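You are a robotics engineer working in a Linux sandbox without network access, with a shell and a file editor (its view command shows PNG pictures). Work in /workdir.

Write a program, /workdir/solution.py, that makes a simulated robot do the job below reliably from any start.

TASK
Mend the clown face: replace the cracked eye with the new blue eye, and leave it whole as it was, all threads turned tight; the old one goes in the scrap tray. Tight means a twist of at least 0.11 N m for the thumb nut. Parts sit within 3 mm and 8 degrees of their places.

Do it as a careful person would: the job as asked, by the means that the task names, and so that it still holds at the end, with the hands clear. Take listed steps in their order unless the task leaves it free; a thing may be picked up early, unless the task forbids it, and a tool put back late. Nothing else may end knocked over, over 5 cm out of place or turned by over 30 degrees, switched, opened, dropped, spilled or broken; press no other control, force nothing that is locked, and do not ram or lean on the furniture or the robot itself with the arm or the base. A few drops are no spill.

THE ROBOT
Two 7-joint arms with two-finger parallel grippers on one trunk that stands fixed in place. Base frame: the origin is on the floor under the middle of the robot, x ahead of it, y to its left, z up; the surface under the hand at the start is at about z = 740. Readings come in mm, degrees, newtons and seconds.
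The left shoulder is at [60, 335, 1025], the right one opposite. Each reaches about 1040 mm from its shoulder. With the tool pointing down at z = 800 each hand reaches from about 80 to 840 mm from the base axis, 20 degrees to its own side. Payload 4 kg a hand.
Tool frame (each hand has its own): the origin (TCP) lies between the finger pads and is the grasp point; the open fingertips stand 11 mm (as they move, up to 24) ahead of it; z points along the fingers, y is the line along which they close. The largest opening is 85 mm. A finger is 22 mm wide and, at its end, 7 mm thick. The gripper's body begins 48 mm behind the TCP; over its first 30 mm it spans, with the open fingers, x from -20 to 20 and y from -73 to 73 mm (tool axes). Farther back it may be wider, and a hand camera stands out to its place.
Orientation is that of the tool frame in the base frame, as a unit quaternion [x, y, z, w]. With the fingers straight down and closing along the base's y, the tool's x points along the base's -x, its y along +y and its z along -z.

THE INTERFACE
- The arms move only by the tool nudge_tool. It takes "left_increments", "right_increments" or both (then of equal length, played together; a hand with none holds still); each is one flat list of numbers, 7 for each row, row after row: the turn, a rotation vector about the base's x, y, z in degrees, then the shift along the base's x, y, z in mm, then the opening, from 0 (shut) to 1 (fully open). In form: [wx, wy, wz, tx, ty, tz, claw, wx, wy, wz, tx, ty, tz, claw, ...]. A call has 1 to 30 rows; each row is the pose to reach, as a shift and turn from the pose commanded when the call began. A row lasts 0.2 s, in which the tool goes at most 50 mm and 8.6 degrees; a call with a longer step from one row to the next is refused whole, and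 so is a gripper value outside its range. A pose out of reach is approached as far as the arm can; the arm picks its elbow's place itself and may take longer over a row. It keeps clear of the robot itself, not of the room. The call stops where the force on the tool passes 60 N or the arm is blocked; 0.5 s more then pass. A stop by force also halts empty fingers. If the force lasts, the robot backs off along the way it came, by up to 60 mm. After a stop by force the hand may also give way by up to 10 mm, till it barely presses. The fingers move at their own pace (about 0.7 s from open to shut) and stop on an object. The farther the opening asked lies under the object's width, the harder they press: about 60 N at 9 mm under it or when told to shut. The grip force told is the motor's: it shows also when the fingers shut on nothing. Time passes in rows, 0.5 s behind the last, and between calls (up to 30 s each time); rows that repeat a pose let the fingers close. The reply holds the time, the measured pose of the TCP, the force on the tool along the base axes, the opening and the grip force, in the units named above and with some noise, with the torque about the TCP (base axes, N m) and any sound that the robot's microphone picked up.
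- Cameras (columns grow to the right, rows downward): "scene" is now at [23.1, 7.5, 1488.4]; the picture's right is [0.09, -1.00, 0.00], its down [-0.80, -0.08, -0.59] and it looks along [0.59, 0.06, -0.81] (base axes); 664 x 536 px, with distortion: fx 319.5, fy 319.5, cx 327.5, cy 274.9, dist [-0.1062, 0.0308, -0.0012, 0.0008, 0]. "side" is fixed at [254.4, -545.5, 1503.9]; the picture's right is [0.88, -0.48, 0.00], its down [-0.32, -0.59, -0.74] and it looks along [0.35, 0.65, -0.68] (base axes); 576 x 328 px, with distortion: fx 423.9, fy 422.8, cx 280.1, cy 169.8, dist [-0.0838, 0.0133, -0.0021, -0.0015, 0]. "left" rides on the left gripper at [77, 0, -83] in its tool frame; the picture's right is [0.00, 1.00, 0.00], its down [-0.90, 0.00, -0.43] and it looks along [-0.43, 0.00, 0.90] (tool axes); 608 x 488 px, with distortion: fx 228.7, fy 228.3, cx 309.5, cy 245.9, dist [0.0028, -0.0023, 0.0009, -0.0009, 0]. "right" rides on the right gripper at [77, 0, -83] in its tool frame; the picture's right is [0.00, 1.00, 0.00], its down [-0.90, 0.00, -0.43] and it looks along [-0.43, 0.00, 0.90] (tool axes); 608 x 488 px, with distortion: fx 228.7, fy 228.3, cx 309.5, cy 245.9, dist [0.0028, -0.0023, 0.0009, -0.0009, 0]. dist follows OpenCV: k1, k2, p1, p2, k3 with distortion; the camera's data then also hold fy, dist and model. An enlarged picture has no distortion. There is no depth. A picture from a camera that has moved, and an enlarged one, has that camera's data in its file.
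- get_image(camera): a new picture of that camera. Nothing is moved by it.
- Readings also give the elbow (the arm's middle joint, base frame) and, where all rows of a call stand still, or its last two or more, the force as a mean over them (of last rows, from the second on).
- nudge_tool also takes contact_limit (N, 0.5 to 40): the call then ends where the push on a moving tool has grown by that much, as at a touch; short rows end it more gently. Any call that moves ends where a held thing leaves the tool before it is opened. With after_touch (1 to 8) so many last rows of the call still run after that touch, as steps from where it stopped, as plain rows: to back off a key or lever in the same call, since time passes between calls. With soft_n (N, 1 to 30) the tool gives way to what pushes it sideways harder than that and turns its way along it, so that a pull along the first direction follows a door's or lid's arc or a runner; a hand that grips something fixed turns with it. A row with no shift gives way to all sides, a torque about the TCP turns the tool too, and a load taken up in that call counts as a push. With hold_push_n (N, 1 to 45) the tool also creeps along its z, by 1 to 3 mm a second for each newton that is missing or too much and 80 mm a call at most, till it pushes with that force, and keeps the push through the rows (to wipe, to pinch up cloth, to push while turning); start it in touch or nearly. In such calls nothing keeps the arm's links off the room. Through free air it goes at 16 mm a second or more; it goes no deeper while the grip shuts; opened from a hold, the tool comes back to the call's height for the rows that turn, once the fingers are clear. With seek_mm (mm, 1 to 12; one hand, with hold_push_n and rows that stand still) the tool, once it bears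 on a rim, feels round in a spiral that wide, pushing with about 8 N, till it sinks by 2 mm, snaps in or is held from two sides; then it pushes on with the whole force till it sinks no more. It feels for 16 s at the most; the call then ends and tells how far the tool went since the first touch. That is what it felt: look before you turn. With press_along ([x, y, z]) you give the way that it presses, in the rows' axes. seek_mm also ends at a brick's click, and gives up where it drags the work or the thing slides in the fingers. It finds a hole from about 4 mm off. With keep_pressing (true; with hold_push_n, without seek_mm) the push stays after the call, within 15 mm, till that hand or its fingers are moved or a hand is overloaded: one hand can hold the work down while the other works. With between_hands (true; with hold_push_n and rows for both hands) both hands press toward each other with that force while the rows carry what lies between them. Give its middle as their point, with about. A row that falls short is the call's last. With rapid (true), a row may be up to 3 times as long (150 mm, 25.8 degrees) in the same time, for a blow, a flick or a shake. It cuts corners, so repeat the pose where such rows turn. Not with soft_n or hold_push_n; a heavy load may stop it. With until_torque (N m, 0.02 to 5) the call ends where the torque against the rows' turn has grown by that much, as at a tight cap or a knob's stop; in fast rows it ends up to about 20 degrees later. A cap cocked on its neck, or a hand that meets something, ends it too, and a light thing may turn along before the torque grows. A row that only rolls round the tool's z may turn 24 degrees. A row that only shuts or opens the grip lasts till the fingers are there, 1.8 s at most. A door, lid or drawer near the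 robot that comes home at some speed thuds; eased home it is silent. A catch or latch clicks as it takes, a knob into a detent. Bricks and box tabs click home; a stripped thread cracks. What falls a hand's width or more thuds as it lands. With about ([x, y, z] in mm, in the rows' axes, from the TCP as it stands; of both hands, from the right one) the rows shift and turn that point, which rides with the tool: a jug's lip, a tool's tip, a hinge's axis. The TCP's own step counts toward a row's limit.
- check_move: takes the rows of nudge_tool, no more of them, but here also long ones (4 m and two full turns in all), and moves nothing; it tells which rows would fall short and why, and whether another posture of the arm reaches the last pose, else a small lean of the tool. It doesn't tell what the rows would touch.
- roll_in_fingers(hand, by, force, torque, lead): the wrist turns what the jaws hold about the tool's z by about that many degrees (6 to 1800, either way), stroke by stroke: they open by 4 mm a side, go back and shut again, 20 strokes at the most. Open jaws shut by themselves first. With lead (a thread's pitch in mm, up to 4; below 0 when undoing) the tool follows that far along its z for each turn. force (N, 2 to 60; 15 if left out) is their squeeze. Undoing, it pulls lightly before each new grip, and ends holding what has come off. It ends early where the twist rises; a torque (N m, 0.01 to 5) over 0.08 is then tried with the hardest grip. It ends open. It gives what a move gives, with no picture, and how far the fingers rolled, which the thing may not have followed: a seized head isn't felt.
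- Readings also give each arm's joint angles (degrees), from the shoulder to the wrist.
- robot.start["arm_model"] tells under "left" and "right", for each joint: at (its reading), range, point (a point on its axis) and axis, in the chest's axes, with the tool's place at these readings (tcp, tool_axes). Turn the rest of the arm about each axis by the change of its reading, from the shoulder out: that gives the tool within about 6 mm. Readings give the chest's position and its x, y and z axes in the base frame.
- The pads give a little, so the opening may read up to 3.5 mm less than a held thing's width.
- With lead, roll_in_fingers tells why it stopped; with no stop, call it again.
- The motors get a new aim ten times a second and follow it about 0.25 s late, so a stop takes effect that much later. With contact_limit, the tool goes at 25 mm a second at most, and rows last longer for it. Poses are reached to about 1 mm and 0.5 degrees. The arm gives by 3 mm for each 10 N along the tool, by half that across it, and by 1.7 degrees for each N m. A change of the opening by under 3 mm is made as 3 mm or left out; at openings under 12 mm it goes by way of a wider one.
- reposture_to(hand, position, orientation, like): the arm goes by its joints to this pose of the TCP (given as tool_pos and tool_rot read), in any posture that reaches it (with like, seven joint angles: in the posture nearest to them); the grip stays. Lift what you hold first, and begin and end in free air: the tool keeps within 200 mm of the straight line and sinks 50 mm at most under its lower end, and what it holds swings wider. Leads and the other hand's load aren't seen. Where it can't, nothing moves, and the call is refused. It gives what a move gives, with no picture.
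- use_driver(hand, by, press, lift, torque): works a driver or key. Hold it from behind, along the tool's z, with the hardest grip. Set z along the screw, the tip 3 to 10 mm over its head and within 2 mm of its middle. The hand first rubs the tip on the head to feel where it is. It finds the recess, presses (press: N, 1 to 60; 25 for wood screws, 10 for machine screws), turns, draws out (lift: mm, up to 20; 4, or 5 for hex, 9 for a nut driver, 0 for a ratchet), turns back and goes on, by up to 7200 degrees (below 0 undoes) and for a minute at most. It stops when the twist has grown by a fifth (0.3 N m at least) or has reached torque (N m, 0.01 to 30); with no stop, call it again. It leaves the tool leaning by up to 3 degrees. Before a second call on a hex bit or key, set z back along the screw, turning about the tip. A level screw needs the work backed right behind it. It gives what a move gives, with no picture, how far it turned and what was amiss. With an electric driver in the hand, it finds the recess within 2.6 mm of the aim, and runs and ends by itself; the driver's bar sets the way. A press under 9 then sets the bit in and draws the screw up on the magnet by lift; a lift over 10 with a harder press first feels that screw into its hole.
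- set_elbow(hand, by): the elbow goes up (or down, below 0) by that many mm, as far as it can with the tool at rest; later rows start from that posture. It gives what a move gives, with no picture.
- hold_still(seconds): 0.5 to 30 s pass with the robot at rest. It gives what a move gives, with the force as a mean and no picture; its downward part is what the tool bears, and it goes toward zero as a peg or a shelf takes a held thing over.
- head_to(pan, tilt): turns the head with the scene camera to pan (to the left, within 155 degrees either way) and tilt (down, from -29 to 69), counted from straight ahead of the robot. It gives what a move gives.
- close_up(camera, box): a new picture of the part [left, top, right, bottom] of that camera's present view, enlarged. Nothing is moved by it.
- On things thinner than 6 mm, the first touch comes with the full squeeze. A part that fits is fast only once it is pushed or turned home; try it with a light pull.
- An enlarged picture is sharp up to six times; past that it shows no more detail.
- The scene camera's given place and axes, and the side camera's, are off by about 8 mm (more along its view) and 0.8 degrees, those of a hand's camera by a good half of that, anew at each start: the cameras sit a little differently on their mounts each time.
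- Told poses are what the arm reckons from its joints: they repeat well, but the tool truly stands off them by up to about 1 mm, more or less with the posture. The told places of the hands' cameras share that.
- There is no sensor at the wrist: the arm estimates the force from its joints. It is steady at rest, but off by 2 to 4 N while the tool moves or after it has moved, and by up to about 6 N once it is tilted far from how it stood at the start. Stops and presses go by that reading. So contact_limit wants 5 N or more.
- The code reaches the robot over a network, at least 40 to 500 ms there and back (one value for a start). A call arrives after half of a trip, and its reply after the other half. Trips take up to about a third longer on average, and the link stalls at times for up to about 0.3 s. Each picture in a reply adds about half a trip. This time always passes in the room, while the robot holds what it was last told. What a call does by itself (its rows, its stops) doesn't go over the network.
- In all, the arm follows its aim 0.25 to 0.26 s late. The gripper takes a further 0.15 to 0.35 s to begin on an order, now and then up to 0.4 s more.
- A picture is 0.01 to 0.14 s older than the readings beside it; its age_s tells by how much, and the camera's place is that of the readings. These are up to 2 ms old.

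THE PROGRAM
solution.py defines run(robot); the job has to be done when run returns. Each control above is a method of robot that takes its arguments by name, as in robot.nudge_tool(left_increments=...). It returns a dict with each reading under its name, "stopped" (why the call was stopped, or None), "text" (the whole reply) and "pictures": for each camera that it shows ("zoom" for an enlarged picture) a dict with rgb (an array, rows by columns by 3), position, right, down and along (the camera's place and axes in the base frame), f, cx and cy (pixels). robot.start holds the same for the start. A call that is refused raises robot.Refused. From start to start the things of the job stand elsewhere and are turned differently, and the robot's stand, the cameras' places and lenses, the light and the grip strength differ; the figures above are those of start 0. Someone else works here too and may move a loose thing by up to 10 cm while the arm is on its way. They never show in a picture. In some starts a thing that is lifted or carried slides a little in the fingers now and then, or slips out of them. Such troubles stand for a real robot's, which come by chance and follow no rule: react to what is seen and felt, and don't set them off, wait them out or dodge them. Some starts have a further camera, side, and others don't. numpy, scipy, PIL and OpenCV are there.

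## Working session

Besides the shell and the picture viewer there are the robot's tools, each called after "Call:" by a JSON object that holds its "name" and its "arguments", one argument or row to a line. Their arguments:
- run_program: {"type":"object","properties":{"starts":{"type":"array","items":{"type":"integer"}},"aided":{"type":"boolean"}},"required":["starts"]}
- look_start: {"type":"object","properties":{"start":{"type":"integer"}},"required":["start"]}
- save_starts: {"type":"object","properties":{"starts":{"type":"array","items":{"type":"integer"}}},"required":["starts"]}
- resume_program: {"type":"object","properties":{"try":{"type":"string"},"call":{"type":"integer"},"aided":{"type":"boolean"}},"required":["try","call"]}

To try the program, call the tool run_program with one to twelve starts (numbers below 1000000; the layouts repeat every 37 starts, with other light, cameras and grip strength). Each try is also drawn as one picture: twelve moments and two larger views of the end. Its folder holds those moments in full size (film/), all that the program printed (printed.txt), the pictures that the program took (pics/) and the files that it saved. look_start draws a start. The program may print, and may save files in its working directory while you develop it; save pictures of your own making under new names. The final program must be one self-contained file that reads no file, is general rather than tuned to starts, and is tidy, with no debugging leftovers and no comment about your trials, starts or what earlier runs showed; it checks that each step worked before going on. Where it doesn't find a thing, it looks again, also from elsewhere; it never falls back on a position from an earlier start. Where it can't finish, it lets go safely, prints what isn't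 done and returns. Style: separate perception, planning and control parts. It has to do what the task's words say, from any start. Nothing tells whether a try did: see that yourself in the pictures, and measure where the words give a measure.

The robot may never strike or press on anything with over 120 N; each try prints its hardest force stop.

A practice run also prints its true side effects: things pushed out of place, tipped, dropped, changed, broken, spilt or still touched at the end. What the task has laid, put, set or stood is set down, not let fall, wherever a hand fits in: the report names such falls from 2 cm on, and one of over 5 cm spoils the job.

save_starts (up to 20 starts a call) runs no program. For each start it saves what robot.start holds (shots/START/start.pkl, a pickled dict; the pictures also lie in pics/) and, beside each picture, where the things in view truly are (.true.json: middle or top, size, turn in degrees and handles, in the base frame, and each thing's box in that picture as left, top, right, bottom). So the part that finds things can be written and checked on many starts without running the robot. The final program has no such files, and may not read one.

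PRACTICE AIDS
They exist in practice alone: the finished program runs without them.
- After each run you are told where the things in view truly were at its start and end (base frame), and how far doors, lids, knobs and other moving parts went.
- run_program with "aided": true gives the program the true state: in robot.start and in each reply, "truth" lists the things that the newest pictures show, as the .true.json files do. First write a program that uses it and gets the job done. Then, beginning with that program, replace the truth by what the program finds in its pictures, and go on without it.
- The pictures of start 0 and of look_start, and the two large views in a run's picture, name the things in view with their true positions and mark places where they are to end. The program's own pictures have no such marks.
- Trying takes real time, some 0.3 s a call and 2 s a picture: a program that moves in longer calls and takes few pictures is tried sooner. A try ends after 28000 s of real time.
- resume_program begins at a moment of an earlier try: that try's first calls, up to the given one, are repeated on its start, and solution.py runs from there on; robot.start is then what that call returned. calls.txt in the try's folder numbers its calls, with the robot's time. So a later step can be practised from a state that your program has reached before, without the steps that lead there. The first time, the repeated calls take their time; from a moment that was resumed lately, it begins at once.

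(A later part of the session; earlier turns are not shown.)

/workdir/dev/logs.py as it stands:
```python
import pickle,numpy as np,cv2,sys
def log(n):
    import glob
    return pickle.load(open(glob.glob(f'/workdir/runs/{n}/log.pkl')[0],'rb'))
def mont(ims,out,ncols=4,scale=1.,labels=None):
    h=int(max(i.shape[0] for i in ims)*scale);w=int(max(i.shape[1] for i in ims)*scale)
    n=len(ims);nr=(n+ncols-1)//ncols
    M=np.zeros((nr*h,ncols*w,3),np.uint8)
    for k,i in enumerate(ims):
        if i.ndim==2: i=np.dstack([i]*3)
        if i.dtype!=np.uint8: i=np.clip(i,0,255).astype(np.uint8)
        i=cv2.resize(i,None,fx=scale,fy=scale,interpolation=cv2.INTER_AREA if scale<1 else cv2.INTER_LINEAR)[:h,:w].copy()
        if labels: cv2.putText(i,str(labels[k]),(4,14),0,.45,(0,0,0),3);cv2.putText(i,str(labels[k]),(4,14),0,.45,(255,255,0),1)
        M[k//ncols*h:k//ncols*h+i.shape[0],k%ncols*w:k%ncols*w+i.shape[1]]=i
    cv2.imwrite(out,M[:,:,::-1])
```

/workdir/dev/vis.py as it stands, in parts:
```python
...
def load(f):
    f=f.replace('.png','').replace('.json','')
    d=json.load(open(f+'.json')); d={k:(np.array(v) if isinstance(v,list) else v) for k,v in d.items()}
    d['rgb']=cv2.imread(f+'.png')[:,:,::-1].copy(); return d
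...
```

View /workdir/m0.png

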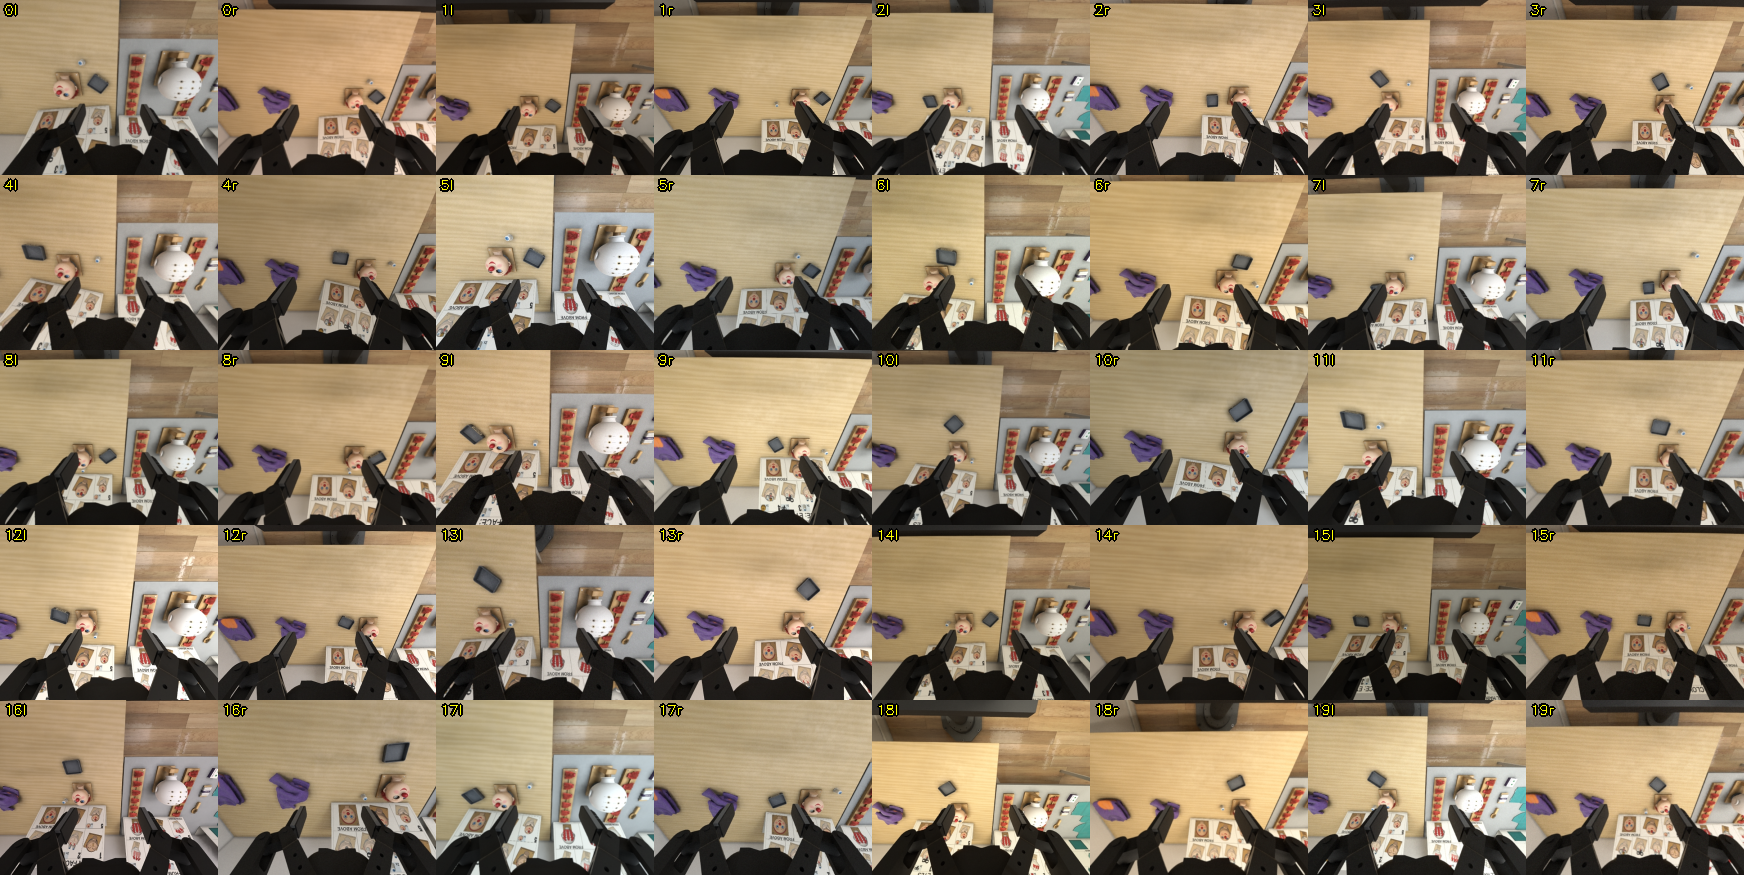

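```bash
cd /workdir; cat >> dev/logs.py <<'EOF'
ALL=['015_start1','015_start2','015_start8','015_start18','017_start3','017_start4','017_start6','017_start7','017_start9','017_start12','017_start13','017_start16']
def get(L,tag,k=0): return [e for e in L if e['tag']==tag][k]
EOF
cat > /tmp/a.py <<'EOF'
import sys;sys.path.insert(0,'/workdir/dev')
from logs import *
for n in ALL:
    L=log(n); im=L[1]['pic']['rgb'][20:120,100:330].reshape(-1,3); t=np.median(im,0)
    sc=np.median(L[0]['pic']['rgb'][300:380,330:480].reshape(-1,3),0)
    o=[np.median(get(L,tag,-1)['pic']['rgb'][10:100,50:550].reshape(-1,3),0) for tag in('look blue eye','set thumb nut','look eye clamp')]
    print(n,t,np.round(np.log(t/t[1]),2)[[0,2]],'scene',sc,[ (int(x[1]),*np.round(np.log(x/x[1]),2)[[0,2]].tolist()) for x in o])
    if n=='015_start1':
        g=np.array([205,170,115])/t; ims=[]
        for tag,k in (('calib',3),('inside',0),('lifted thumb nut',0),('look thumb nut',0),('look blue eye',-1),('lifted blue eye',0),('lifted eye clamp',-1),('lifted face plate',-1)):
            x=get(L,tag,k)['pic']['rgb']*g; l=np.log(cv2.GaussianBlur(x,(0,0),1)+6)
            ims+=[x,128+(l[...,0]-l[...,1])*200,128+(l[...,1]-l[...,2])*130]
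        mont(ims,'/workdir/m0.png',6,.5)
EOF
python3 /tmp/a.py
```

```text
015_start1 [208. 170. 120.] [ 0.2  -0.35] scene [199. 176. 129.] [(130, 0.21, -0.39), (133, 0.21, -0.37), (114, 0.22, -0.38)]
015_start2 [213. 182. 138.] [ 0.16 -0.28] scene [209. 179. 136.] [(146, 0.16, -0.32), (155, 0.16, -0.3), (146, 0.16, -0.31)]
015_start8 [227. 192. 142.] [ 0.17 -0.3 ] scene [210. 185. 136.] [(152, 0.19, -0.33), (164, 0.17, -0.31), (153, 0.17, -0.33)]
015_start18 [223. 189. 129.] [ 0.17 -0.38] scene [225. 191. 134.] [(160, 0.18, -0.39), (169, 0.17, -0.39), (144, 0.17, -0.41)]
017_start3 [187. 158. 113.] [ 0.17 -0.34] scene [211. 176. 129.] [(155, 0.16, -0.31), (156, 0.16, -0.31), (139, 0.17, -0.33)]
017_start4 [189. 160. 120.] [ 0.17 -0.29] scene [193. 167. 126.] [(161, 0.16, -0.27), (33, 0.17, -0.28), (120, 0.24, -0.28)]
017_start6 [178. 158. 113.] [ 0.12 -0.34] scene [195. 166. 117.] [(157, 0.12, -0.34), (134, 0.12, -0.35), (149, 0.12, -0.34)]
017_start7 [209. 185. 143.] [ 0.12 -0.26] scene [194. 179. 143.] [(162, 0.12, -0.26), (169, 0.13, -0.29), (147, 0.12, -0.28)]
017_start9 [193. 170. 128.] [ 0.13 -0.28] scene [228. 191. 142.] [(152, 0.14, -0.32), (159, 0.13, -0.31), (163, 0.13, -0.3)]
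017_start12 [195. 169. 128.] [ 0.14 -0.28] scene [154. 131.  99.] [(158, 0.15, -0.28), (166, 0.15, -0.28), (159, 0.15, -0.28)]
017_start13 [215. 183. 138.] [ 0.16 -0.28] scene [173. 159. 125.] [(159, 0.16, -0.28), (158, 0.16, -0.3), (139, 0.23, -0.2)]
017_start16 [160. 141. 106.] [ 0.13 -0.29] scene [199. 168. 126.] [(140, 0.13, -0.28), (132, 0.13, -0.27), (123, 0.13, -0.29)]
```

View /workdir/m0.png

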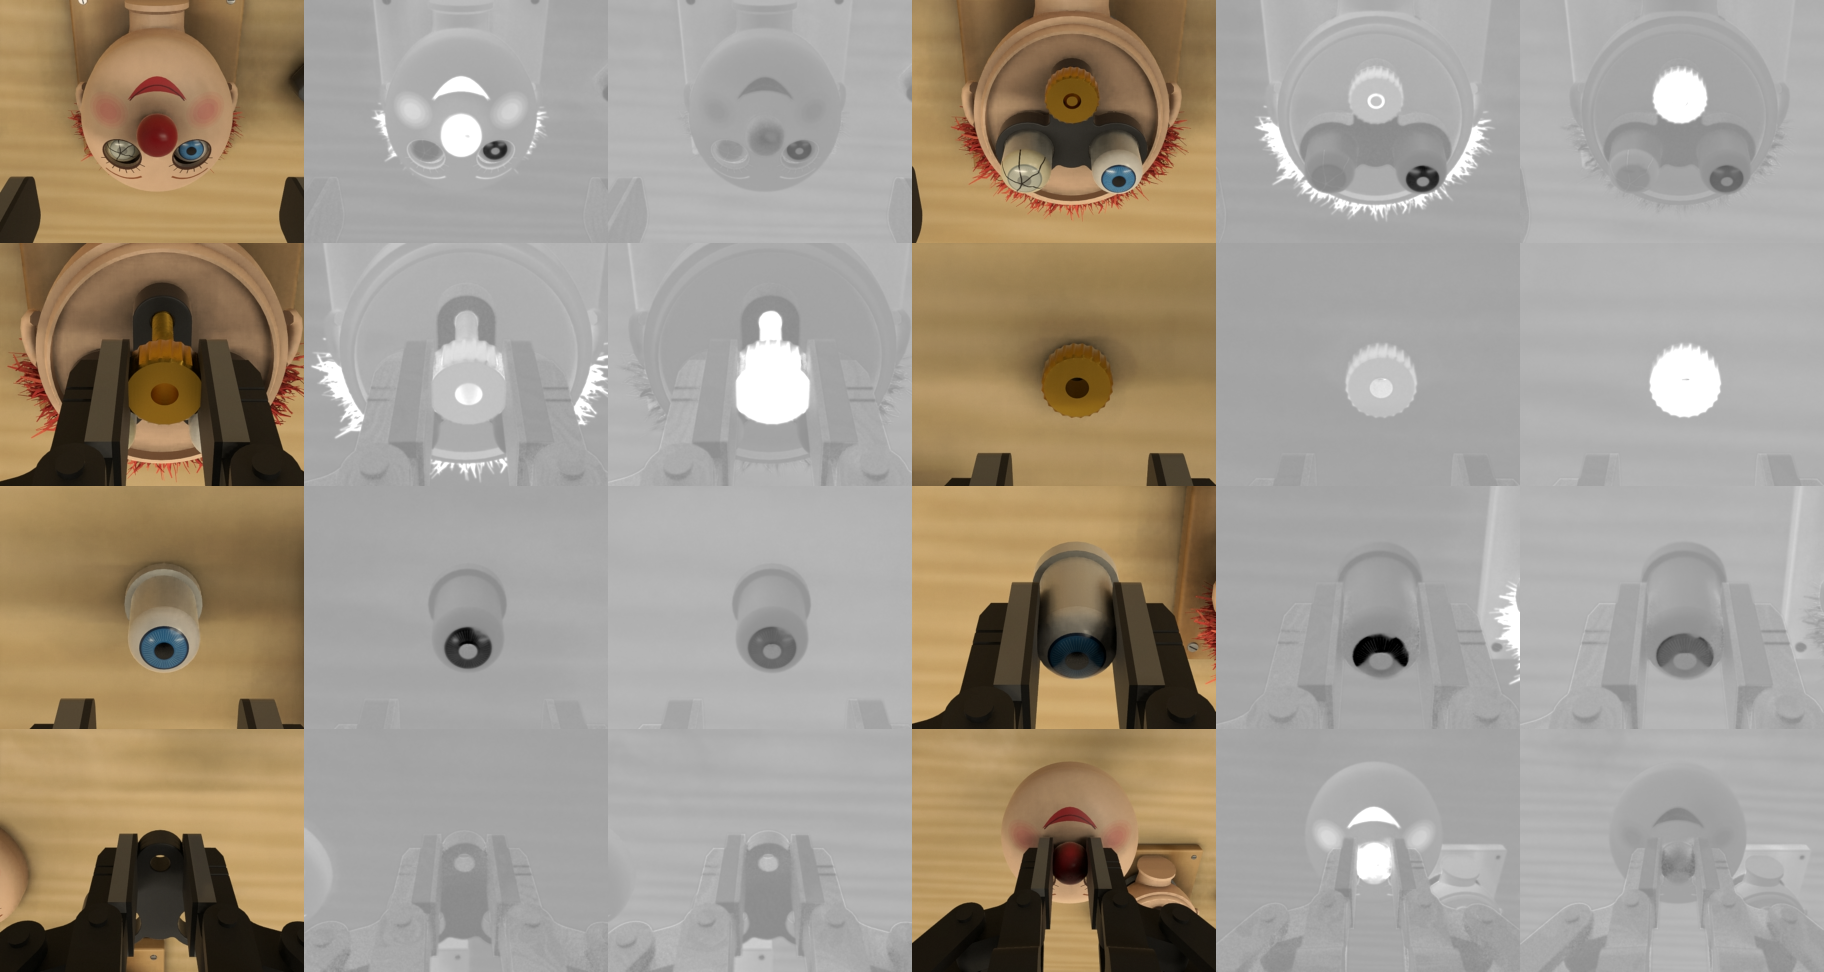

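```bash
cd /workdir; python3 -c "
import pickle,numpy as np
d=pickle.load(open('shots/1/start.pkl','rb'))
print([k for k in d])
for s in('left','right'):
    m=d['arm_model'][s]; print(s,m if not isinstance(m,dict) else {k:v for k,v in m.items()})
print({k:v for k,v in d.items() if 'allow' in k or 'joint' in k})
for n in range(0,20,3):
    d=pickle.load(open(f'shots/{n}/start.pkl','rb')); print(n,[(c,p['rgb'].shape,p['f'],p['cx'],p['cy'],p['dist'][0]) for c,p in d['pictures'].items() if c in('left','scene')],d['chest position'])
"; grep -h "fall short" runs/017_start3/out.txt | head -1; grep -h "joints allow" runs/00*/printed.txt | sort | uniq -c | sort -rn | head -5
```

```text
['stopped', 'text', 'time', 'left_tool_pos', 'left_tool_rot', 'left_ft_force', 'left_ft_torque', 'left_opening', 'left_grip_force', 'left_joint angles', 'left_elbow', 'right_tool_pos', 'right_tool_rot', 'right_ft_force', 'right_ft_torque', 'right_opening', 'right_grip_force', 'right_joint angles', 'right_elbow', 'chest position', 'chest axes', 'head pan, tilt', 'pictures', 'arm_model']
left {'at': [1.64, 9.74, -21.86, 87.73, 3.62, 83.21, 156.33], 'range': [[-175.0, 175.0], [-126.0, 126.0], [-175.0, 175.0], [2.0, 145.0], [-175.0, 175.0], [-117.0, 117.0], [-175.0, 175.0]], 'point': [[60.0, 330.0, -128.4], [60.2, 335.4, 0.0], [95.9, 340.7, 207.3], [129.0, 333.9, 415.1], [316.1, 245.0, 390.9], [412.4, 202.7, 378.4], [412.4, 202.4, 211.0]], 'axis': [[0.0, 0.0, -1.0], [0.0287, 0.9996, 0.0], [0.1692, -0.0049, 0.9856], [0.3934, 0.9172, -0.063], [0.9097, -0.3982, -0.1179], [0.401, 0.9161, -0.0002], [0.0002, -0.0004, -1.0]], 'slides': [False, False, False, False, False, False, False], 'tcp': [412.4, 202.4, 68.9], 'tool_axes': [[-1.0, -0.0005, -0.0002], [-0.0005, 1.0, -0.0004], [0.0002, -0.0004, -1.0]]}
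right {'at': [5.35, 17.73, -31.35, 73.2, 9.22, 91.37, 144.69], 'range': [[-175.0, 175.0], [-126.0, 126.0], [-175.0, 175.0], [2.0, 145.0], [-175.0, 175.0], [-117.0, 117.0], [-175.0, 175.0]], 'point': [[60.0, -330.0, -128.4], [60.5, -335.4, 0.0], [124.9, -335.7, 200.4], [185.0, -324.6, 401.8], [351.6, -199.3, 408.3], [438.0, -138.1, 411.1], [438.4, -137.9, 243.6]], 'axis': [[0.0, 0.0, 1.0], [-0.0932, 0.9956, 0.0], [-0.3032, -0.0284, -0.9525], [-0.573, 0.8041, 0.1585], [-0.8166, -0.5767, -0.0263], [-0.5768, 0.8169, -0.0017], [-0.003, 0.0, 1.0]], 'slides': [False, False, False, False, False, False, False], 'tcp': [438.8, -137.9, 101.6], 'tool_axes': [[-1.0, 0.0014, -0.003], [0.0014, 1.0, 0.0], [0.003, 0.0, -1.0]]}
{'left_joint angles': [1.6, 9.7, -21.9, 87.7, 3.6, 83.2, 156.3], 'right_joint angles': [5.3, 17.7, -31.4, 73.2, 9.2, 91.4, 144.7]}
0 [('scene', (536, 664, 3), 319.5, 327.5, 274.9, np.float64(-0.1062)), ('left', (488, 608, 3), 228.7, 309.5, 245.9, np.float64(0.0028))] [0.1, -0.1, 1024.8]
3 [('scene', (536, 664, 3), 290.4, 327.5, 274.9, np.float64(-0.1062)), ('left', (488, 608, 3), 228.7, 309.5, 245.9, np.float64(0.0028))] [-0.0, -0.2, 1024.5]
6 [('scene', (536, 664, 3), 315.2, 327.5, 274.9, np.float64(-0.1062)), ('left', (488, 608, 3), 228.7, 309.5, 245.9, np.float64(0.0028))] [0.1, 0.2, 1024.8]
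9 [('scene', (536, 664, 3), 331.1, 327.5, 274.9, np.float64(-0.1062)), ('left', (488, 608, 3), 228.7, 309.5, 245.9, np.float64(0.0028))] [0.0, -0.2, 1024.8]
12 [('scene', (536, 664, 3), 377.9, 327.5, 274.9, np.float64(-0.1062)), ('left', (488, 608, 3), 228.7, 309.5, 245.9, np.float64(0.0028))] [0.0, -0.1, 1024.9]
15 [('scene', (536, 664, 3), 346.3, 327.5, 274.9, np.float64(-0.1062)), ('left', (488, 608, 3), 228.7, 309.5, 245.9, np.float64(0.0028))] [0.1, -0.0, 1024.8]
18 [('scene', (536, 664, 3), 289.2, 327.5, 274.9, np.float64(-0.1062)), ('left', (488, 608, 3), 228.7, 309.5, 245.9, np.float64(0.0028))] [-0.1, -0.1, 1024.9]
right hand would fall short: row 2 (row 2: joint 4 at its end (1 is at the shoulder); short by 122.0 mm and 0.0 degrees; no clear posture reaches the last pose from here) | {'stopped': None, 'text': 'every row is in reach', 'every row is in reach': '', 'truth': [{'name': 'blue eye', 'centre': [664.0, 3.0, 804.0], 'size': [24.0, 24.0, 35.0], 'yaw': -90.0, 'tilt': 0, 'foot_top_z': [787.0, 822.0]}, {'name': 'blue eye', 'centre': [529.0, 108.0, 757.0], 'size': [24.0, 24.0, 35.0], 'yaw': -92.0, 'tilt': 0, 'foot_top_z': [740.0, 775.0]}, {'name': 'face plate', 'centre': [655.0, -15.0, 818.0], 'size': [84.0, 94.0, 52.0], 'yaw': -90.0, 'tilt': 0, 'foot_top_z': [792.0, 844.0]}, {'name': 'cracked eye', 'centre': [664.0, -33.0, 804.0], 'size': [24.0, 24.0, 35.0], 'yaw': -90.0, 'tilt': 0, 'foot_top_z': [787.0, 822.0]}, {'name': 'mend scrap', 'top': [504.0, -57.0, 744.0], 'size': [79.0, 64.0], 'yaw': 33.0}, {'name': 'scrap tray', 'centre': [504.0, -57.0, 751.0], 'size': [85.0, 70.0, 22.0], 'yaw': 33.0, 'tilt': 0, 'foot_top_z': [740.0, 762.0]}, {'name': 'leaflet', 'centre': [899.0, -6.0, 873.0], 'size': [420.0, 193.0, 265.0], 'yaw': -90.0, 'tilt': 0, 'foot_top_z': [740.0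, 1005.0]}, {'name': 'pinned hair strip', 'centre': [535.0, 304.0, 756.0], 'size': [28.0, 46.0, 21.0], 'yaw': 0.0, 'tilt': 2, 'foot_top_z': [745.0, 768.0]}, {'name': 'pinned hair strip', 'centre': [591.0, 304.0, 756.0], 'size': [28.0, 46.0, 21.0], 'yaw': 0.0, 'tilt': 2, 'foot_top_z': [745.0, 768.0]}, {'name': 'pinned hair strip', 'centre': [647.0, 304.0, 756.0], 'size': [28.0, 46.0, 21.0], 'yaw': 0.0, 'tilt': 2, 'foot_top_z': [745.0, 768.0]}, {'name': 'pinned hair strip', 'centre': [703.0, 304.0, 756.0], 'size': [28.0, 46.0, 21.0], 'yaw': 0.0, 'tilt': 2, 'foot_top_z': [745.0, 768.0]}, {'name': 'pinned hair strip', 'centre': [759.0, 304.0, 756.0], 'size': [28.0, 46.0, 21.0], 'yaw': 0.0, 'tilt': 2, 'foot_top_z': [745.0, 768.0]}, {'name': 'pinned hair strip', 'centre': [815.0, 304.0, 756.0], 'size': [28.0, 46.0, 21.0], 'yaw': 0.0, 'tilt': 2, 'foot_top_z': [745.0, 768.0]}], 'pictures': {}}
      1 left joints allow a turn about the tool's z of: [60.0, -360.0]
      1 dict_keys(['stopped', 'text', 'time', 'left_tool_pos', 'left_tool_rot', 'left_ft_force', 'left_ft_torque', 'left_opening', 'left_grip_force', 'left_joint angles', 'left_elbow', 'right_tool_pos', 'right_tool_rot', 'right_ft_force', 'right_ft_torque', 'right_opening', 'right_grip_force', 'right_joint angles', 'right_elbow', "left joints allow a turn about the tool's z of", 'chest position', 'chest axes', 'head pan, tilt', 'truth', 'pictures']) dict_keys([])
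```

```bash
cd /workdir
cat > /tmp/a.py <<'EOF'
import sys;sys.path.insert(0,'/workdir/dev')
from logs import *
L=log('017_start7')
def crop(tag,k,s=1):
    e=get(L,tag,k);return e['pic']['rgb']
mont([crop('calib',3),crop('set face plate',0),crop('look eye clamp',-1),crop('look blue eye',-1),crop('look thumb nut',-1),crop('socket',0)],'/workdir/m0.png',3,1)
EOF
python3 /tmp/a.py
```

```text
(no output)
```

View /workdir/m0.png

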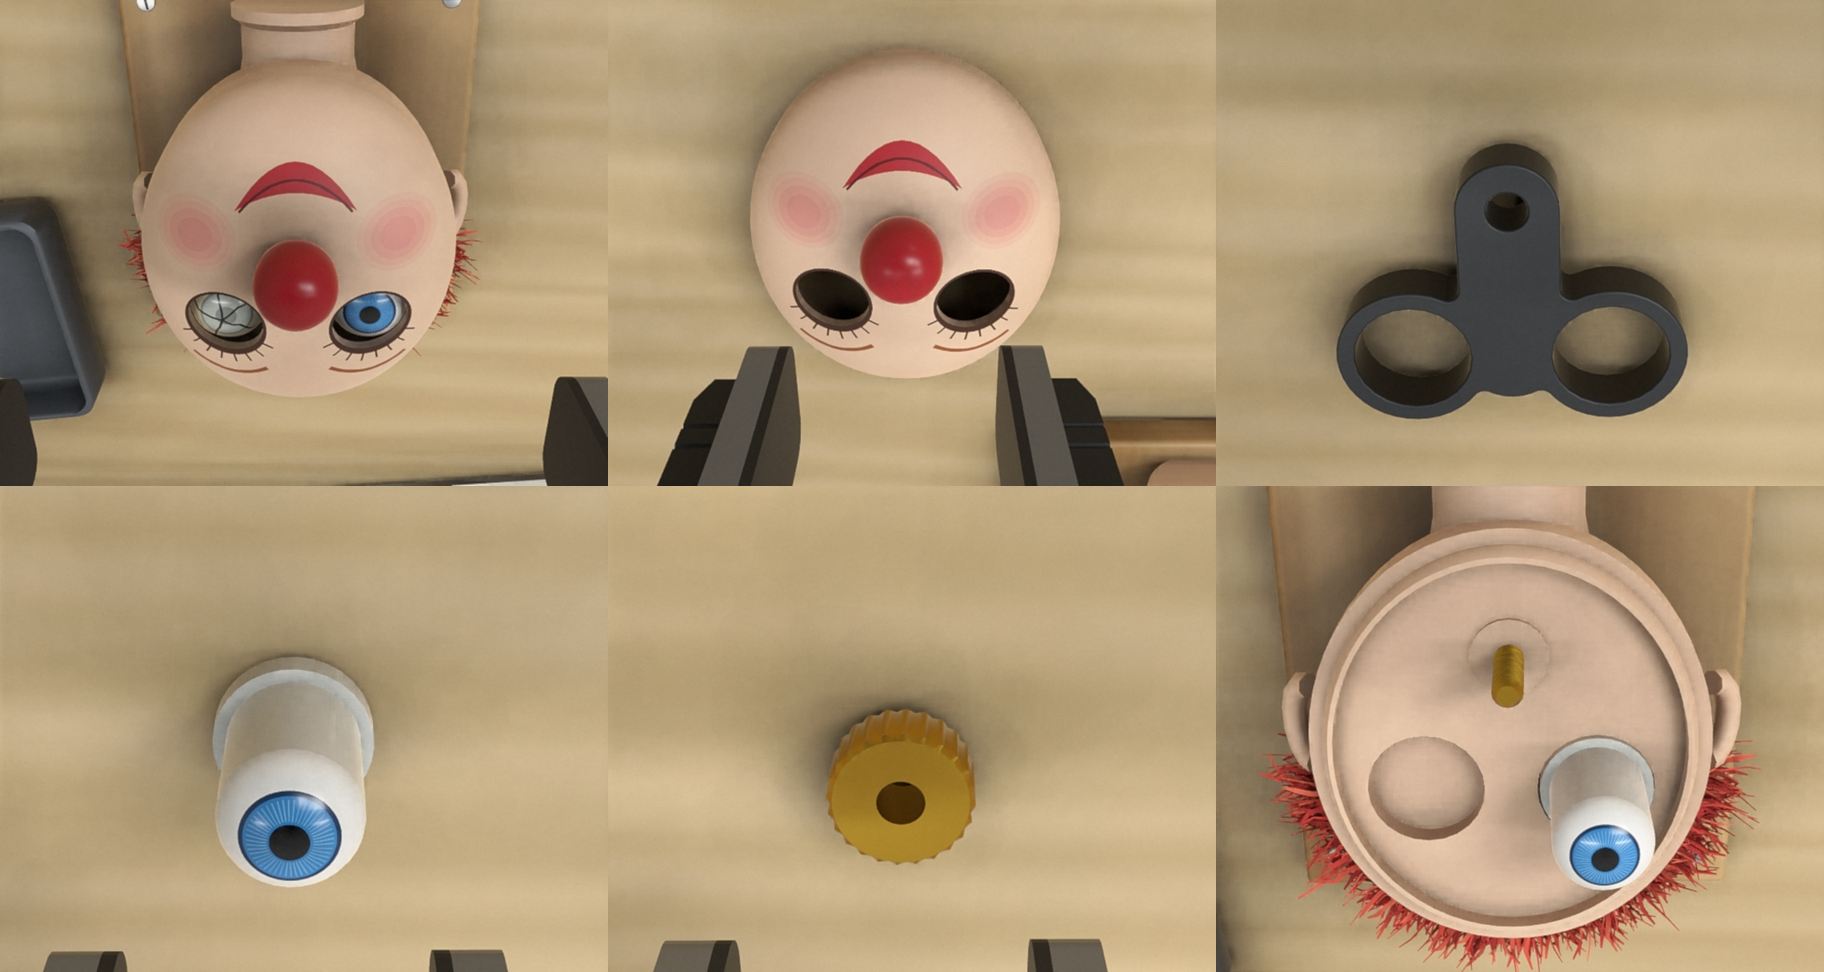

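```bash
mkdir -p /workdir/src; cd /workdir; cat > src/a_head.py <<'EOF'
"""Mends the clown face: swaps its cracked eye for the new blue one.

The face plate, the thumb nut and the eye clamp come off and are laid on the table, the cracked
eye goes into the scrap tray, and everything goes back over the new eye. One arm does the work
and sees by its hand camera. Lengths are in mm, angles in degrees, poses are 4 x 4 matrices.

The file has four parts: geometry, perception, planning and control.
"""
from collections import namedtuple

import cv2
import numpy as np
from scipy import ndimage
from scipy.spatial.transform import Rotation


# ======================================================================================
# Geometry: poses, and the shapes of the parts and of the hand
# ======================================================================================

UP = np.array([0.0, 0.0, 1.0])


def turn(vector):
    """The rotation matrix of a rotation vector in degrees."""
    return Rotation.from_rotvec(vector, degrees=True).as_matrix()


def turn_vector(matrix):
    return Rotation.from_matrix(matrix[:3, :3]).as_rotvec(degrees=True)


def pose(place=(0, 0, 0), axes=None):
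    matrix = np.eye(4)
    matrix[:3, 3] = place
    if axes is not None:
        matrix[:3, :3] = axes
    return matrix


def upright(place, heading=0.0):
    return pose(place, turn(UP * heading))


def shifted(matrix, shift):
    return pose(matrix[:3, 3] + shift, matrix[:3, :3])


def carry(matrix, points):
    """Points given in the frame of a pose, in the outer frame."""
    return np.asarray(points, float) @ matrix[:3, :3].T + matrix[:3, 3]


def inverse(matrix):
    return pose(-matrix[:3, :3].T @ matrix[:3, 3], matrix[:3, :3].T)


def unit(vector):
    return vector / np.linalg.norm(vector, axis=-1, keepdims=True)


def bearing(vector):
    return float(np.degrees(np.arctan2(vector[1], vector[0])))


def angle_between(first, second):
    return float(np.degrees(np.arccos(np.clip(unit(first) @ unit(second), -1, 1))))


def wrapped(angle):
    return (angle + 180) % 360 - 180


def tilt_of(matrix):
    return angle_between(matrix[:3, 2], UP)


def arc(radius, height, centre=(0, 0), first=0, last=360, step=1.0):
    """Points on a level circle, about `step` apart."""
    count = max(8, int(np.radians(abs(last - first)) * radius / step))
    angles = np.radians(np.linspace(first, last, count, endpoint=False))
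    return np.c_[centre[0] + radius * np.cos(angles), centre[1] + radius * np.sin(angles),
                 np.full(count, float(height))]


def lathe(profile, centre=(0, 0), step=1.0):
    """Points on a round body, from the (radius, height) pairs of its profile."""
    return np.vstack([arc(radius, height, centre, step=step) for radius, height in profile])


def dome(radius, rise, base, first=0):
    """The profile of an egg's end, from a latitude on."""
    latitudes = np.radians(np.arange(first, 89, 7))
    return list(zip(radius * np.cos(latitudes), base + rise * np.sin(latitudes)))


def corners(xs, ys, zs):
    return np.array([(x, y, z) for x in xs for y in ys for z in zs], float)


def lowered(points, depth):
    return points - UP * depth


EOF
cat > src/c_core.py <<'EOF'
# ======================================================================================
# Perception: pictures, colours and the fitting of outlines
# ======================================================================================

def ramp(values, low, high):
    return np.clip((values - low) / (high - low), 0, 1)


# How much a pixel looks like each material, from its redness, yellowness and brightness,
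# all three as logarithms and counted from the table's wood.
MATERIALS = {
    'red': lambda red, yellow, light: ramp(red, 0.35, 0.85),
    'blue': lambda red, yellow, light: ramp(red, -0.25, -0.6),
    'brass': lambda red, yellow, light: ramp(yellow, 0.15, 0.65),
    'grey': lambda red, yellow, light: ramp(red + yellow, -0.05, -0.5),
    'dark': lambda red, yellow, light: ramp(light, -0.4, -1.3),
    'shade': lambda red, yellow, light: -1.5 * light,
}


class Camera:
    """What has been learnt about a camera: its error on the mount and the colour of wood in it."""

    def __init__(self):
        self.mount = np.eye(4)
        self.wood = None


class View:
    """An undistorted picture, the place it was taken from, and the solids that block it."""

    def __init__(self, picture, camera, blinds=()):
        self.rgb = np.asarray(picture['rgb'], np.float32)
        self.camera = camera
        self.blinds = list(blinds)
        self.focal = float(picture['f'])
        self.centre = np.array([picture['cx'], picture['cy']], float)
        axes = np.array([picture[name] for name in ('right', 'down', 'along')], float).T
        self.told = pose(picture['position'], Rotation.from_matrix(axes).as_matrix())
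        self._colours = None
        self._materials = {}

    @property
    def frame(self):
        return self.told @ self.camera.mount

    @property
    def origin(self):
        return self.frame[:3, 3]

    def project(self, points, frame=None):
        """The pixels of points, and how many pixels a millimetre spans at each."""
        local = carry(inverse(self.frame if frame is None else frame), points)
        scale = self.focal / np.maximum(local[..., 2], 5.0)
        return self.centre + local[..., :2] * scale[..., None], scale

    def ray(self, pixels):
        flat = (np.asarray(pixels, float) - self.centre) / self.focal
        return unit(np.concatenate([flat, np.ones_like(flat[..., :1])], -1) @ self.frame[:3, :3].T)

    def at_height(self, pixels, height):
        ray = self.ray(pixels)
        return self.origin + ray * (height - self.origin[2]) / np.minimum(ray[..., 2:], -0.02)

    def holds(self, pixels, margin=0):
        size = np.array(self.rgb.shape[1::-1])
        return np.all((pixels >= margin) & (pixels <= size - 1 - margin), axis=-1)

    def cover(self, solids, frame=None):
        """The mask of the pixels that some convex solids cover."""
        mask = np.zeros(self.rgb.shape[:2], np.uint8)
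        for solid in solids:
            pixels = np.clip(self.project(solid, frame)[0], -4000, 4000)
            cv2.fillConvexPoly(mask, cv2.convexHull(np.round(pixels).astype(np.int32)), 1)
        return mask.astype(bool)

    @property
    def colours(self):
        if self._colours is None:
            levels = np.log(cv2.GaussianBlur(self.rgb, (0, 0), 0.9) / self.camera.wood + 0.03)
            red, green, blue = np.moveaxis(levels, -1, 0)
            self._colours = red - green, green - blue, green
        return self._colours

    def material(self, name):
        if name not in self._materials:
            self._materials[name] = MATERIALS[name](*self.colours)
        return self._materials[name]


def sample(image, pixels):
    return ndimage.map_coordinates(image, [pixels[..., 1], pixels[..., 0]], order=1, mode='nearest')


def trace(outline, place, view, frame):
    """The points of an outline as a view sees it, in the part's frame, and their outward normals."""
    points = outline.points
    if outline.solid:
        pixels = view.project(carry(place, points), frame)[0]
        points = points[cv2.convexHull(pixels.astype(np.float32), returnPoints=False)[:, 0]]
        ring = np.vstack([points, points[:1]])
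        pixels, scale = view.project(carry(place, ring), frame)
        along = np.r_[0, np.cumsum(np.linalg.norm(np.diff(pixels, axis=0), axis=1))] / scale.mean()
        stations = np.arange(0, along[-1] - 0.4, 0.8)
        points = np.column_stack([np.interp(stations, along, axis) for axis in ring.T])
    pixels = view.project(carry(place, points), frame)[0]
    chords = np.roll(pixels, -1, 0) - np.roll(pixels, 1, 0)
    normals = unit(chords[:, ::-1] * [1, -1] + 1e-9)
    return points, normals * np.sign(np.sum(normals * (pixels - pixels.mean(0))))


Marks = namedtuple('Marks', 'points normals edges found')


def find_edges(shape, place, view, frame, blocked, reach):
    """Looks across each outline of a shape, up to `reach` either way, for the edge it should make."""
    marks = []
    for outline in shape:
        facing = unit(frame[:3, 3] - carry(place, outline.points.mean(0))) @ place[:3, 2]
        if facing < outline.facing:
            continue
        points, normals = trace(outline, place, view, frame)
        pixels, scale = view.project(carry(place, points), frame)
        hidden = blocked
        if outline.behind:
            hidden = hidden | view.cover([carry(place, solid) for solid in outline.behind], frame)
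        seen = view.holds(pixels, 2) & (sample(hidden.view(np.uint8), pixels) == 0)
        points, normals, pixels, scale = points[seen], normals[seen], pixels[seen], scale[seen]
        if not len(points):
            continue
        step = max(0.5, 0.08 * scale.mean())
        half = max(3, int(round(0.4 * scale.mean() / step)))
        count = max(3, int(reach * scale.mean() / step)) + half
        offsets = np.arange(-count, count + 1) * step
        profiles = sample(view.material(outline.material),
                          pixels[:, None] + offsets[:, None] * normals[:, None])
        kernel = np.r_[np.arange(half, 0, -1)[::-1], 0, -np.arange(half, 0, -1)].astype(float)
        kernel *= outline.sign / kernel[:half].sum()
        drops = ndimage.correlate1d(profiles, kernel, axis=1)[:, half:-half]
        offsets = offsets[half:-half]
        nearness = 1 - 0.5 * (offsets[1:-1] / offsets[-1]) ** 2
        best = 1 + np.argmax(drops[:, 1:-1] * nearness, axis=1)
        before, peak, after = (drops[np.arange(len(best)), best + k] for k in (-1, 0, 1))
        fine = np.clip(0.5 * (after - before) / np.maximum(2 * peak - before - after, 1e-6), -1, 1)
        edges = pixels + (offsets[best] + fine * step)[:, None] * normals
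        marks.append(Marks(points, normals, edges, peak > 0.13))
    if not marks:
        return Marks(np.zeros((0, 3)), np.zeros((0, 2)), np.zeros((0, 2)), np.zeros(0, bool))
    return Marks(*(np.concatenate(column) for column in zip(*marks)))


Fit = namedtuple('Fit', 'place score mount')


def fit(shape, guess, views, slack, reach=4.0, axes=np.eye(3), mount_slack=(0,) * 6, blinds=()):
    """Moves a shape from a guess until its outlines lie on the edges in the views.

    `slack` tells how far it is expected to shift along and turn about `axes`, and `mount_slack`
    the same for the camera on its mount; what has no slack stays as it is. The score is the
    share of the visible outline that has found its edge.
    """
    slack = np.array([*slack, *mount_slack], float)
    free = np.flatnonzero(slack)
    pivot = carry(guess, shape[0].points.mean(0))
    blocked = [view.cover([*view.blinds, *blinds]) for view in views]

    def unpack(values):
        change = np.zeros(12)
        change[free] = values * slack[free]
        spin = turn(axes @ change[3:6])
        place = pose(pivot - spin @ pivot + axes @ change[:3], spin) @ guess
        return place, views[0].camera.mount @ pose(change[6:9], turn(change[9:]))

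    def misses(values, marks):
        place, mount = unpack(values)
        parts = []
        for view, mark in zip(views, marks):
            pixels, scale = view.project(carry(place, mark.points), view.told @ mount)
            parts.append(np.sum((pixels - mark.edges) * mark.normals, axis=1) / scale)
        return np.concatenate(parts)

    values = np.zeros(len(free))
    for width in [*np.geomspace(reach, 0.8, 2 + int(2 * np.log2(max(reach, 1)))), 0.8]:
        place, mount = unpack(values)
        marks = [find_edges(shape, place, view, view.told @ mount, mask, width)
                 for view, mask in zip(views, blocked)]
        found = np.concatenate([mark.found for mark in marks])
        if found.sum() < 6:
            return Fit(place, 0.0, mount)
        miss = misses(values, marks)
        slopes = np.array([(misses(values + 1e-3 * way, marks) - miss) / 1e-3
                           for way in np.eye(len(free))]).reshape(len(free), len(miss)).T
        for _ in range(3):
            weights = found / (1 + (miss / (0.3 * width)) ** 2) / (0.4 * width) ** 2
            stiffness = slopes.T @ (slopes * weights[:, None]) + np.eye(len(free))
            step = -np.linalg.solve(stiffness, slopes.T @ (weights * miss) + values)
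            values, miss = values + step, miss + slopes @ step
    place, mount = unpack(values)
    tolerance = max(0.45, 0.9 / min(view.project(place[:3, 3])[1] for view in views))
    return Fit(place, float(np.sum(found & (np.abs(miss) < tolerance)) / max(len(miss), 30)), mount)


EOF
cat > src/b_shapes.py <<'EOF'
Outline = namedtuple('Outline', 'points material sign solid facing behind',
                     defaults=(1, False, -2.0, ()))
EOF
cat > dev/lib.py <<'EOF'
import sys;sys.path.insert(0,'/workdir/dev')
from logs import *
import glob
for f in sorted(glob.glob('/workdir/src/[a-z]_*.py')): exec(compile(open(f).read(),f,'exec'))
np.set_printoptions(precision=2,suppress=True,linewidth=170)
def tr(e,name,near=None):
    c=[t for t in e['truth'] if t['name']==name]
    if near is not None: c.sort(key=lambda t:np.linalg.norm(np.array(t['centre'][:2])-near[:2]))
    return c[0] if c else None
def newcam(L):
    c=Camera(); c.wood=np.median(L[1]['pic']['rgb'][20:120,100:330].reshape(-1,3),0).astype(np.float32); return c
def draw(view,shape,place,blinds=(),reach=.8):
    im=np.clip(view.rgb*(np.array([205,175,130])/view.camera.wood),0,255).astype(np.uint8).copy()
    bl=view.cover([*view.blinds,*blinds]); im[bl]=im[bl]*.6+np.array([0,0,70])
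    m=find_edges(shape,place,view,view.frame,bl,reach); px,sc=view.project(carry(place,m.points))
    for p,e,f,s in zip(px,m.edges,m.found,sc):
        ok=f and np.linalg.norm(p-e)/s<.45
        cv2.circle(im,tuple(np.round(p*8).astype(int)),9,(0,255,0) if ok else (255,0,255),-1,cv2.LINE_AA,3)
    return im
def miss(view,shape,place,blinds=(),reach=1.):
    m=find_edges(shape,place,view,view.frame,view.cover([*view.blinds,*blinds]),reach); px,sc=view.project(carry(place,m.points))
    return m,np.sum((m.edges-px)*m.normals,1)/sc
EOF
cat > /tmp/a.py <<'EOF'
exec(open('/workdir/dev/lib.py').read())
import time
data=[]
for n in ALL[:8]:
    L=log(n); cam=newcam(L); V=[View(e['pic'],cam) for e in L if e['tag']=='calib']; H=np.array(tr(L[1],'face plate')['centre'])
    data.append((n,cam,V,H))
for r,h in((9.3,9.3),(9.3,10.3),(9.3,11.3)):
  for n,cam,V,H in data:
    NOSE=[Outline(lathe(dome(r,h,0,-70)),'red',solid=True)]
    t=time.process_time()
    f=fit(NOSE,pose([H[0]-9.5,H[1],835]),V,(20,20,.01,0,0,0),reach=7,mount_slack=(3,3,4,.5,.5,.5))
    cam.mount=f.mount; ms=[miss(v,NOSE,f.place) for v in V]; cam.mount=np.eye(4)
    a=np.concatenate([d[m.found] for m,d in ms])
    print(r,h,n,f.place[:3,3]-[H[0],H[1],0],'%.2f'%f.score,f.mount[:3,3],turn_vector(f.mount),'mean %.2f sd %.2f'%(a.mean(),a.std()),'%.1fs'%(time.process_time()-t))
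EOF
python3 /tmp/a.py
```

```text
9.3 9.3 015_start1 [ -8.42  -0.27 835.  ] 0.91 [-2.58 -3.05 -1.72] [ 0.18 -0.14  0.08] mean 0.07 sd 0.28 0.1s
9.3 9.3 015_start2 [ -6.7   -0.02 835.  ] 0.94 [0.02 4.75 7.82] [ 0.04  0.23 -0.5 ] mean 0.06 sd 0.26 0.2s
9.3 9.3 015_start8 [-16.14   0.58 835.  ] 0.15 [0.24 2.25 6.97] [0.98 0.1  0.33] mean 0.16 sd 0.46 0.2s
9.3 9.3 015_start18 [ -7.34   0.82 835.  ] 0.84 [ 0.53 -1.72 -9.99] [ 0.34  0.49 -0.25] mean 0.07 sd 0.31 0.2s
9.3 9.3 017_start3 [ -9.61  -0.27 835.  ] 0.88 [ 3.58  0.11 -2.1 ] [ 0.3  -0.06 -0.53] mean 0.07 sd 0.30 0.2s
9.3 9.3 017_start4 [ -7.19   0.6  835.  ] 0.95 [ 5.88  2.32 -5.79] [ 0.23 -0.28  0.36] mean 0.00 sd 0.26 0.2s
9.3 9.3 017_start6 [ -7.68  -0.01 835.  ] 0.91 [-1.76  5.25  2.5 ] [-0.3  -0.06  0.27] mean 0.06 sd 0.26 0.2s
9.3 9.3 017_start7 [ -7.64   0.37 835.  ] 0.92 [ 5.21 -5.56  5.76] [ 0.19 -0.96  0.52] mean 0.06 sd 0.28 0.2s
9.3 10.3 015_start1 [ -8.4   -0.32 835.  ] 1.00 [-2.79 -3.   -2.78] [ 0.17 -0.09  0.03] mean -0.02 sd 0.17 0.1s
9.3 10.3 015_start2 [ -6.7   -0.03 835.  ] 0.99 [0.08 4.74 6.91] [-0.01  0.2  -0.45] mean -0.02 sd 0.17 0.1s
9.3 10.3 015_start8 [-17.37  -0.19 835.  ] 0.17 [1.62 1.1  5.27] [ 0.27 -1.03 -1.04] mean 0.16 sd 0.51 0.1s
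9.3 10.3 015_start18 [ -7.35   0.81 835.  ] 0.91 [  0.34  -2.01 -11.09] [ 0.25  0.55 -0.35] mean -0.02 sd 0.25 0.1s
9.3 10.3 017_start3 [ -9.59  -0.21 835.  ] 0.96 [ 3.85  0.09 -2.96] [ 0.27 -0.13 -0.44] mean -0.03 sd 0.22 0.1s
9.3 10.3 017_start4 [ -7.2    0.54 835.  ] 0.99 [ 5.66  1.95 -7.03] [ 0.11 -0.2   0.34] mean -0.08 sd 0.17 0.1s
9.3 10.3 017_start6 [ -7.65  -0.02 835.  ] 0.98 [-1.89  5.44  1.63] [-0.29 -0.01  0.23] mean -0.02 sd 0.17 0.1s
9.3 10.3 017_start7 [ -7.62   0.29 835.  ] 1.00 [ 4.95 -5.99  4.56] [ 0.05 -0.88  0.4 ] mean -0.04 sd 0.17 0.1s
9.3 11.3 015_start1 [ -8.4   -0.35 835.  ] 0.94 [-2.98 -3.5  -4.39] [ 0.02 -0.04 -0.02] mean -0.10 sd 0.20 0.1s
9.3 11.3 015_start2 [ -6.7    0.01 835.  ] 0.96 [0.39 4.26 5.64] [-0.17  0.09 -0.36] mean -0.10 sd 0.19 0.1s
9.3 11.3 015_start8 [-17.98  -0.21 835.  ] 0.20 [1.28 0.96 2.11] [ 0.25 -0.97 -0.7 ] mean 0.09 sd 0.51 0.1s
9.3 11.3 015_start18 [ -7.35   0.69 835.  ] 0.90 [  0.1   -2.46 -12.24] [ 0.13  0.61 -0.41] mean -0.12 sd 0.25 0.1s
9.3 11.3 017_start3 [ -9.65  -0.17 835.  ] 0.94 [ 4.26 -0.44 -4.34] [ 0.11 -0.26 -0.38] mean -0.12 sd 0.22 0.1s
9.3 11.3 017_start4 [ -7.12   0.62 835.  ] 0.90 [  5.66   0.3  -10.88] [-0.4  -0.16  0.  ] mean -0.04 sd 0.23 0.1s
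9.3 11.3 017_start6 [ -7.63  -0.06 835.  ] 0.97 [-2.16  5.11  0.33] [-0.41  0.07  0.19] mean -0.09 sd 0.17 0.1s
9.3 11.3 017_start7 [ -9.2  -1.1 835. ] 0.07 [ 0.29 -1.67  3.31] [-0.41 -0.07 -0.15] mean 0.04 sd 0.56 0.1s
```

```bash
cd /workdir; cat > /tmp/a.py <<'EOF'
exec(open('/workdir/dev/lib.py').read())
L=log('017_start7')
for i,e in enumerate(L[:32]): print(i,e['tag'],e['o'],end=' | ')
im=L[1]['pic']['rgb'][270:450,170:450]
g=lambda x:255*(x/255.)**.55
mont([g(cv2.resize(im,None,fx=2.17,fy=2.17,interpolation=cv2.INTER_CUBIC)),g(get(L,'gripped thumb nut',1)['pic']['rgb']),g(get(L,'set eye clamp')['pic']['rgb']),g(get(L,'lifted eye clamp',1)['pic']['rgb'])],'/workdir/m0.png',2,1.3)
EOF
python3 /tmp/a.py
```

```text
0 scene 85.3 | 1 survey 85.3 | 2 calib 85.3 | 3 calib 85.3 | 4 calib 85.3 | 5 calib 85.3 | 6 calib 85.3 | 7 calib 85.3 | 8 calib 85.3 | 9 calib 85.3 | 10 calib 85.3 | 11 look face plate 85.3 | 12 gripped face plate 18.9 | 13 lifted face plate 18.9 | 14 carried face plate 18.9 | 15 set face plate 33.5 | 16 inside 85.3 | 17 inside 85.3 | 18 unscrew 23.5 | 19 unscrew 24.0 | 20 unscrew 23.5 | 21 unscrew 24.0 | 22 gripped thumb nut 18.9 | 23 lifted thumb nut 18.9 | 24 carried thumb nut 18.9 | 25 set thumb nut 25.7 | 26 look eye clamp 85.3 | 27 gripped eye clamp 18.1 | 28 lifted eye clamp 18.1 | 29 carried eye clamp 18.1 | 30 set eye clamp 25.7 | 31 look cracked eye 25.7 | 
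```

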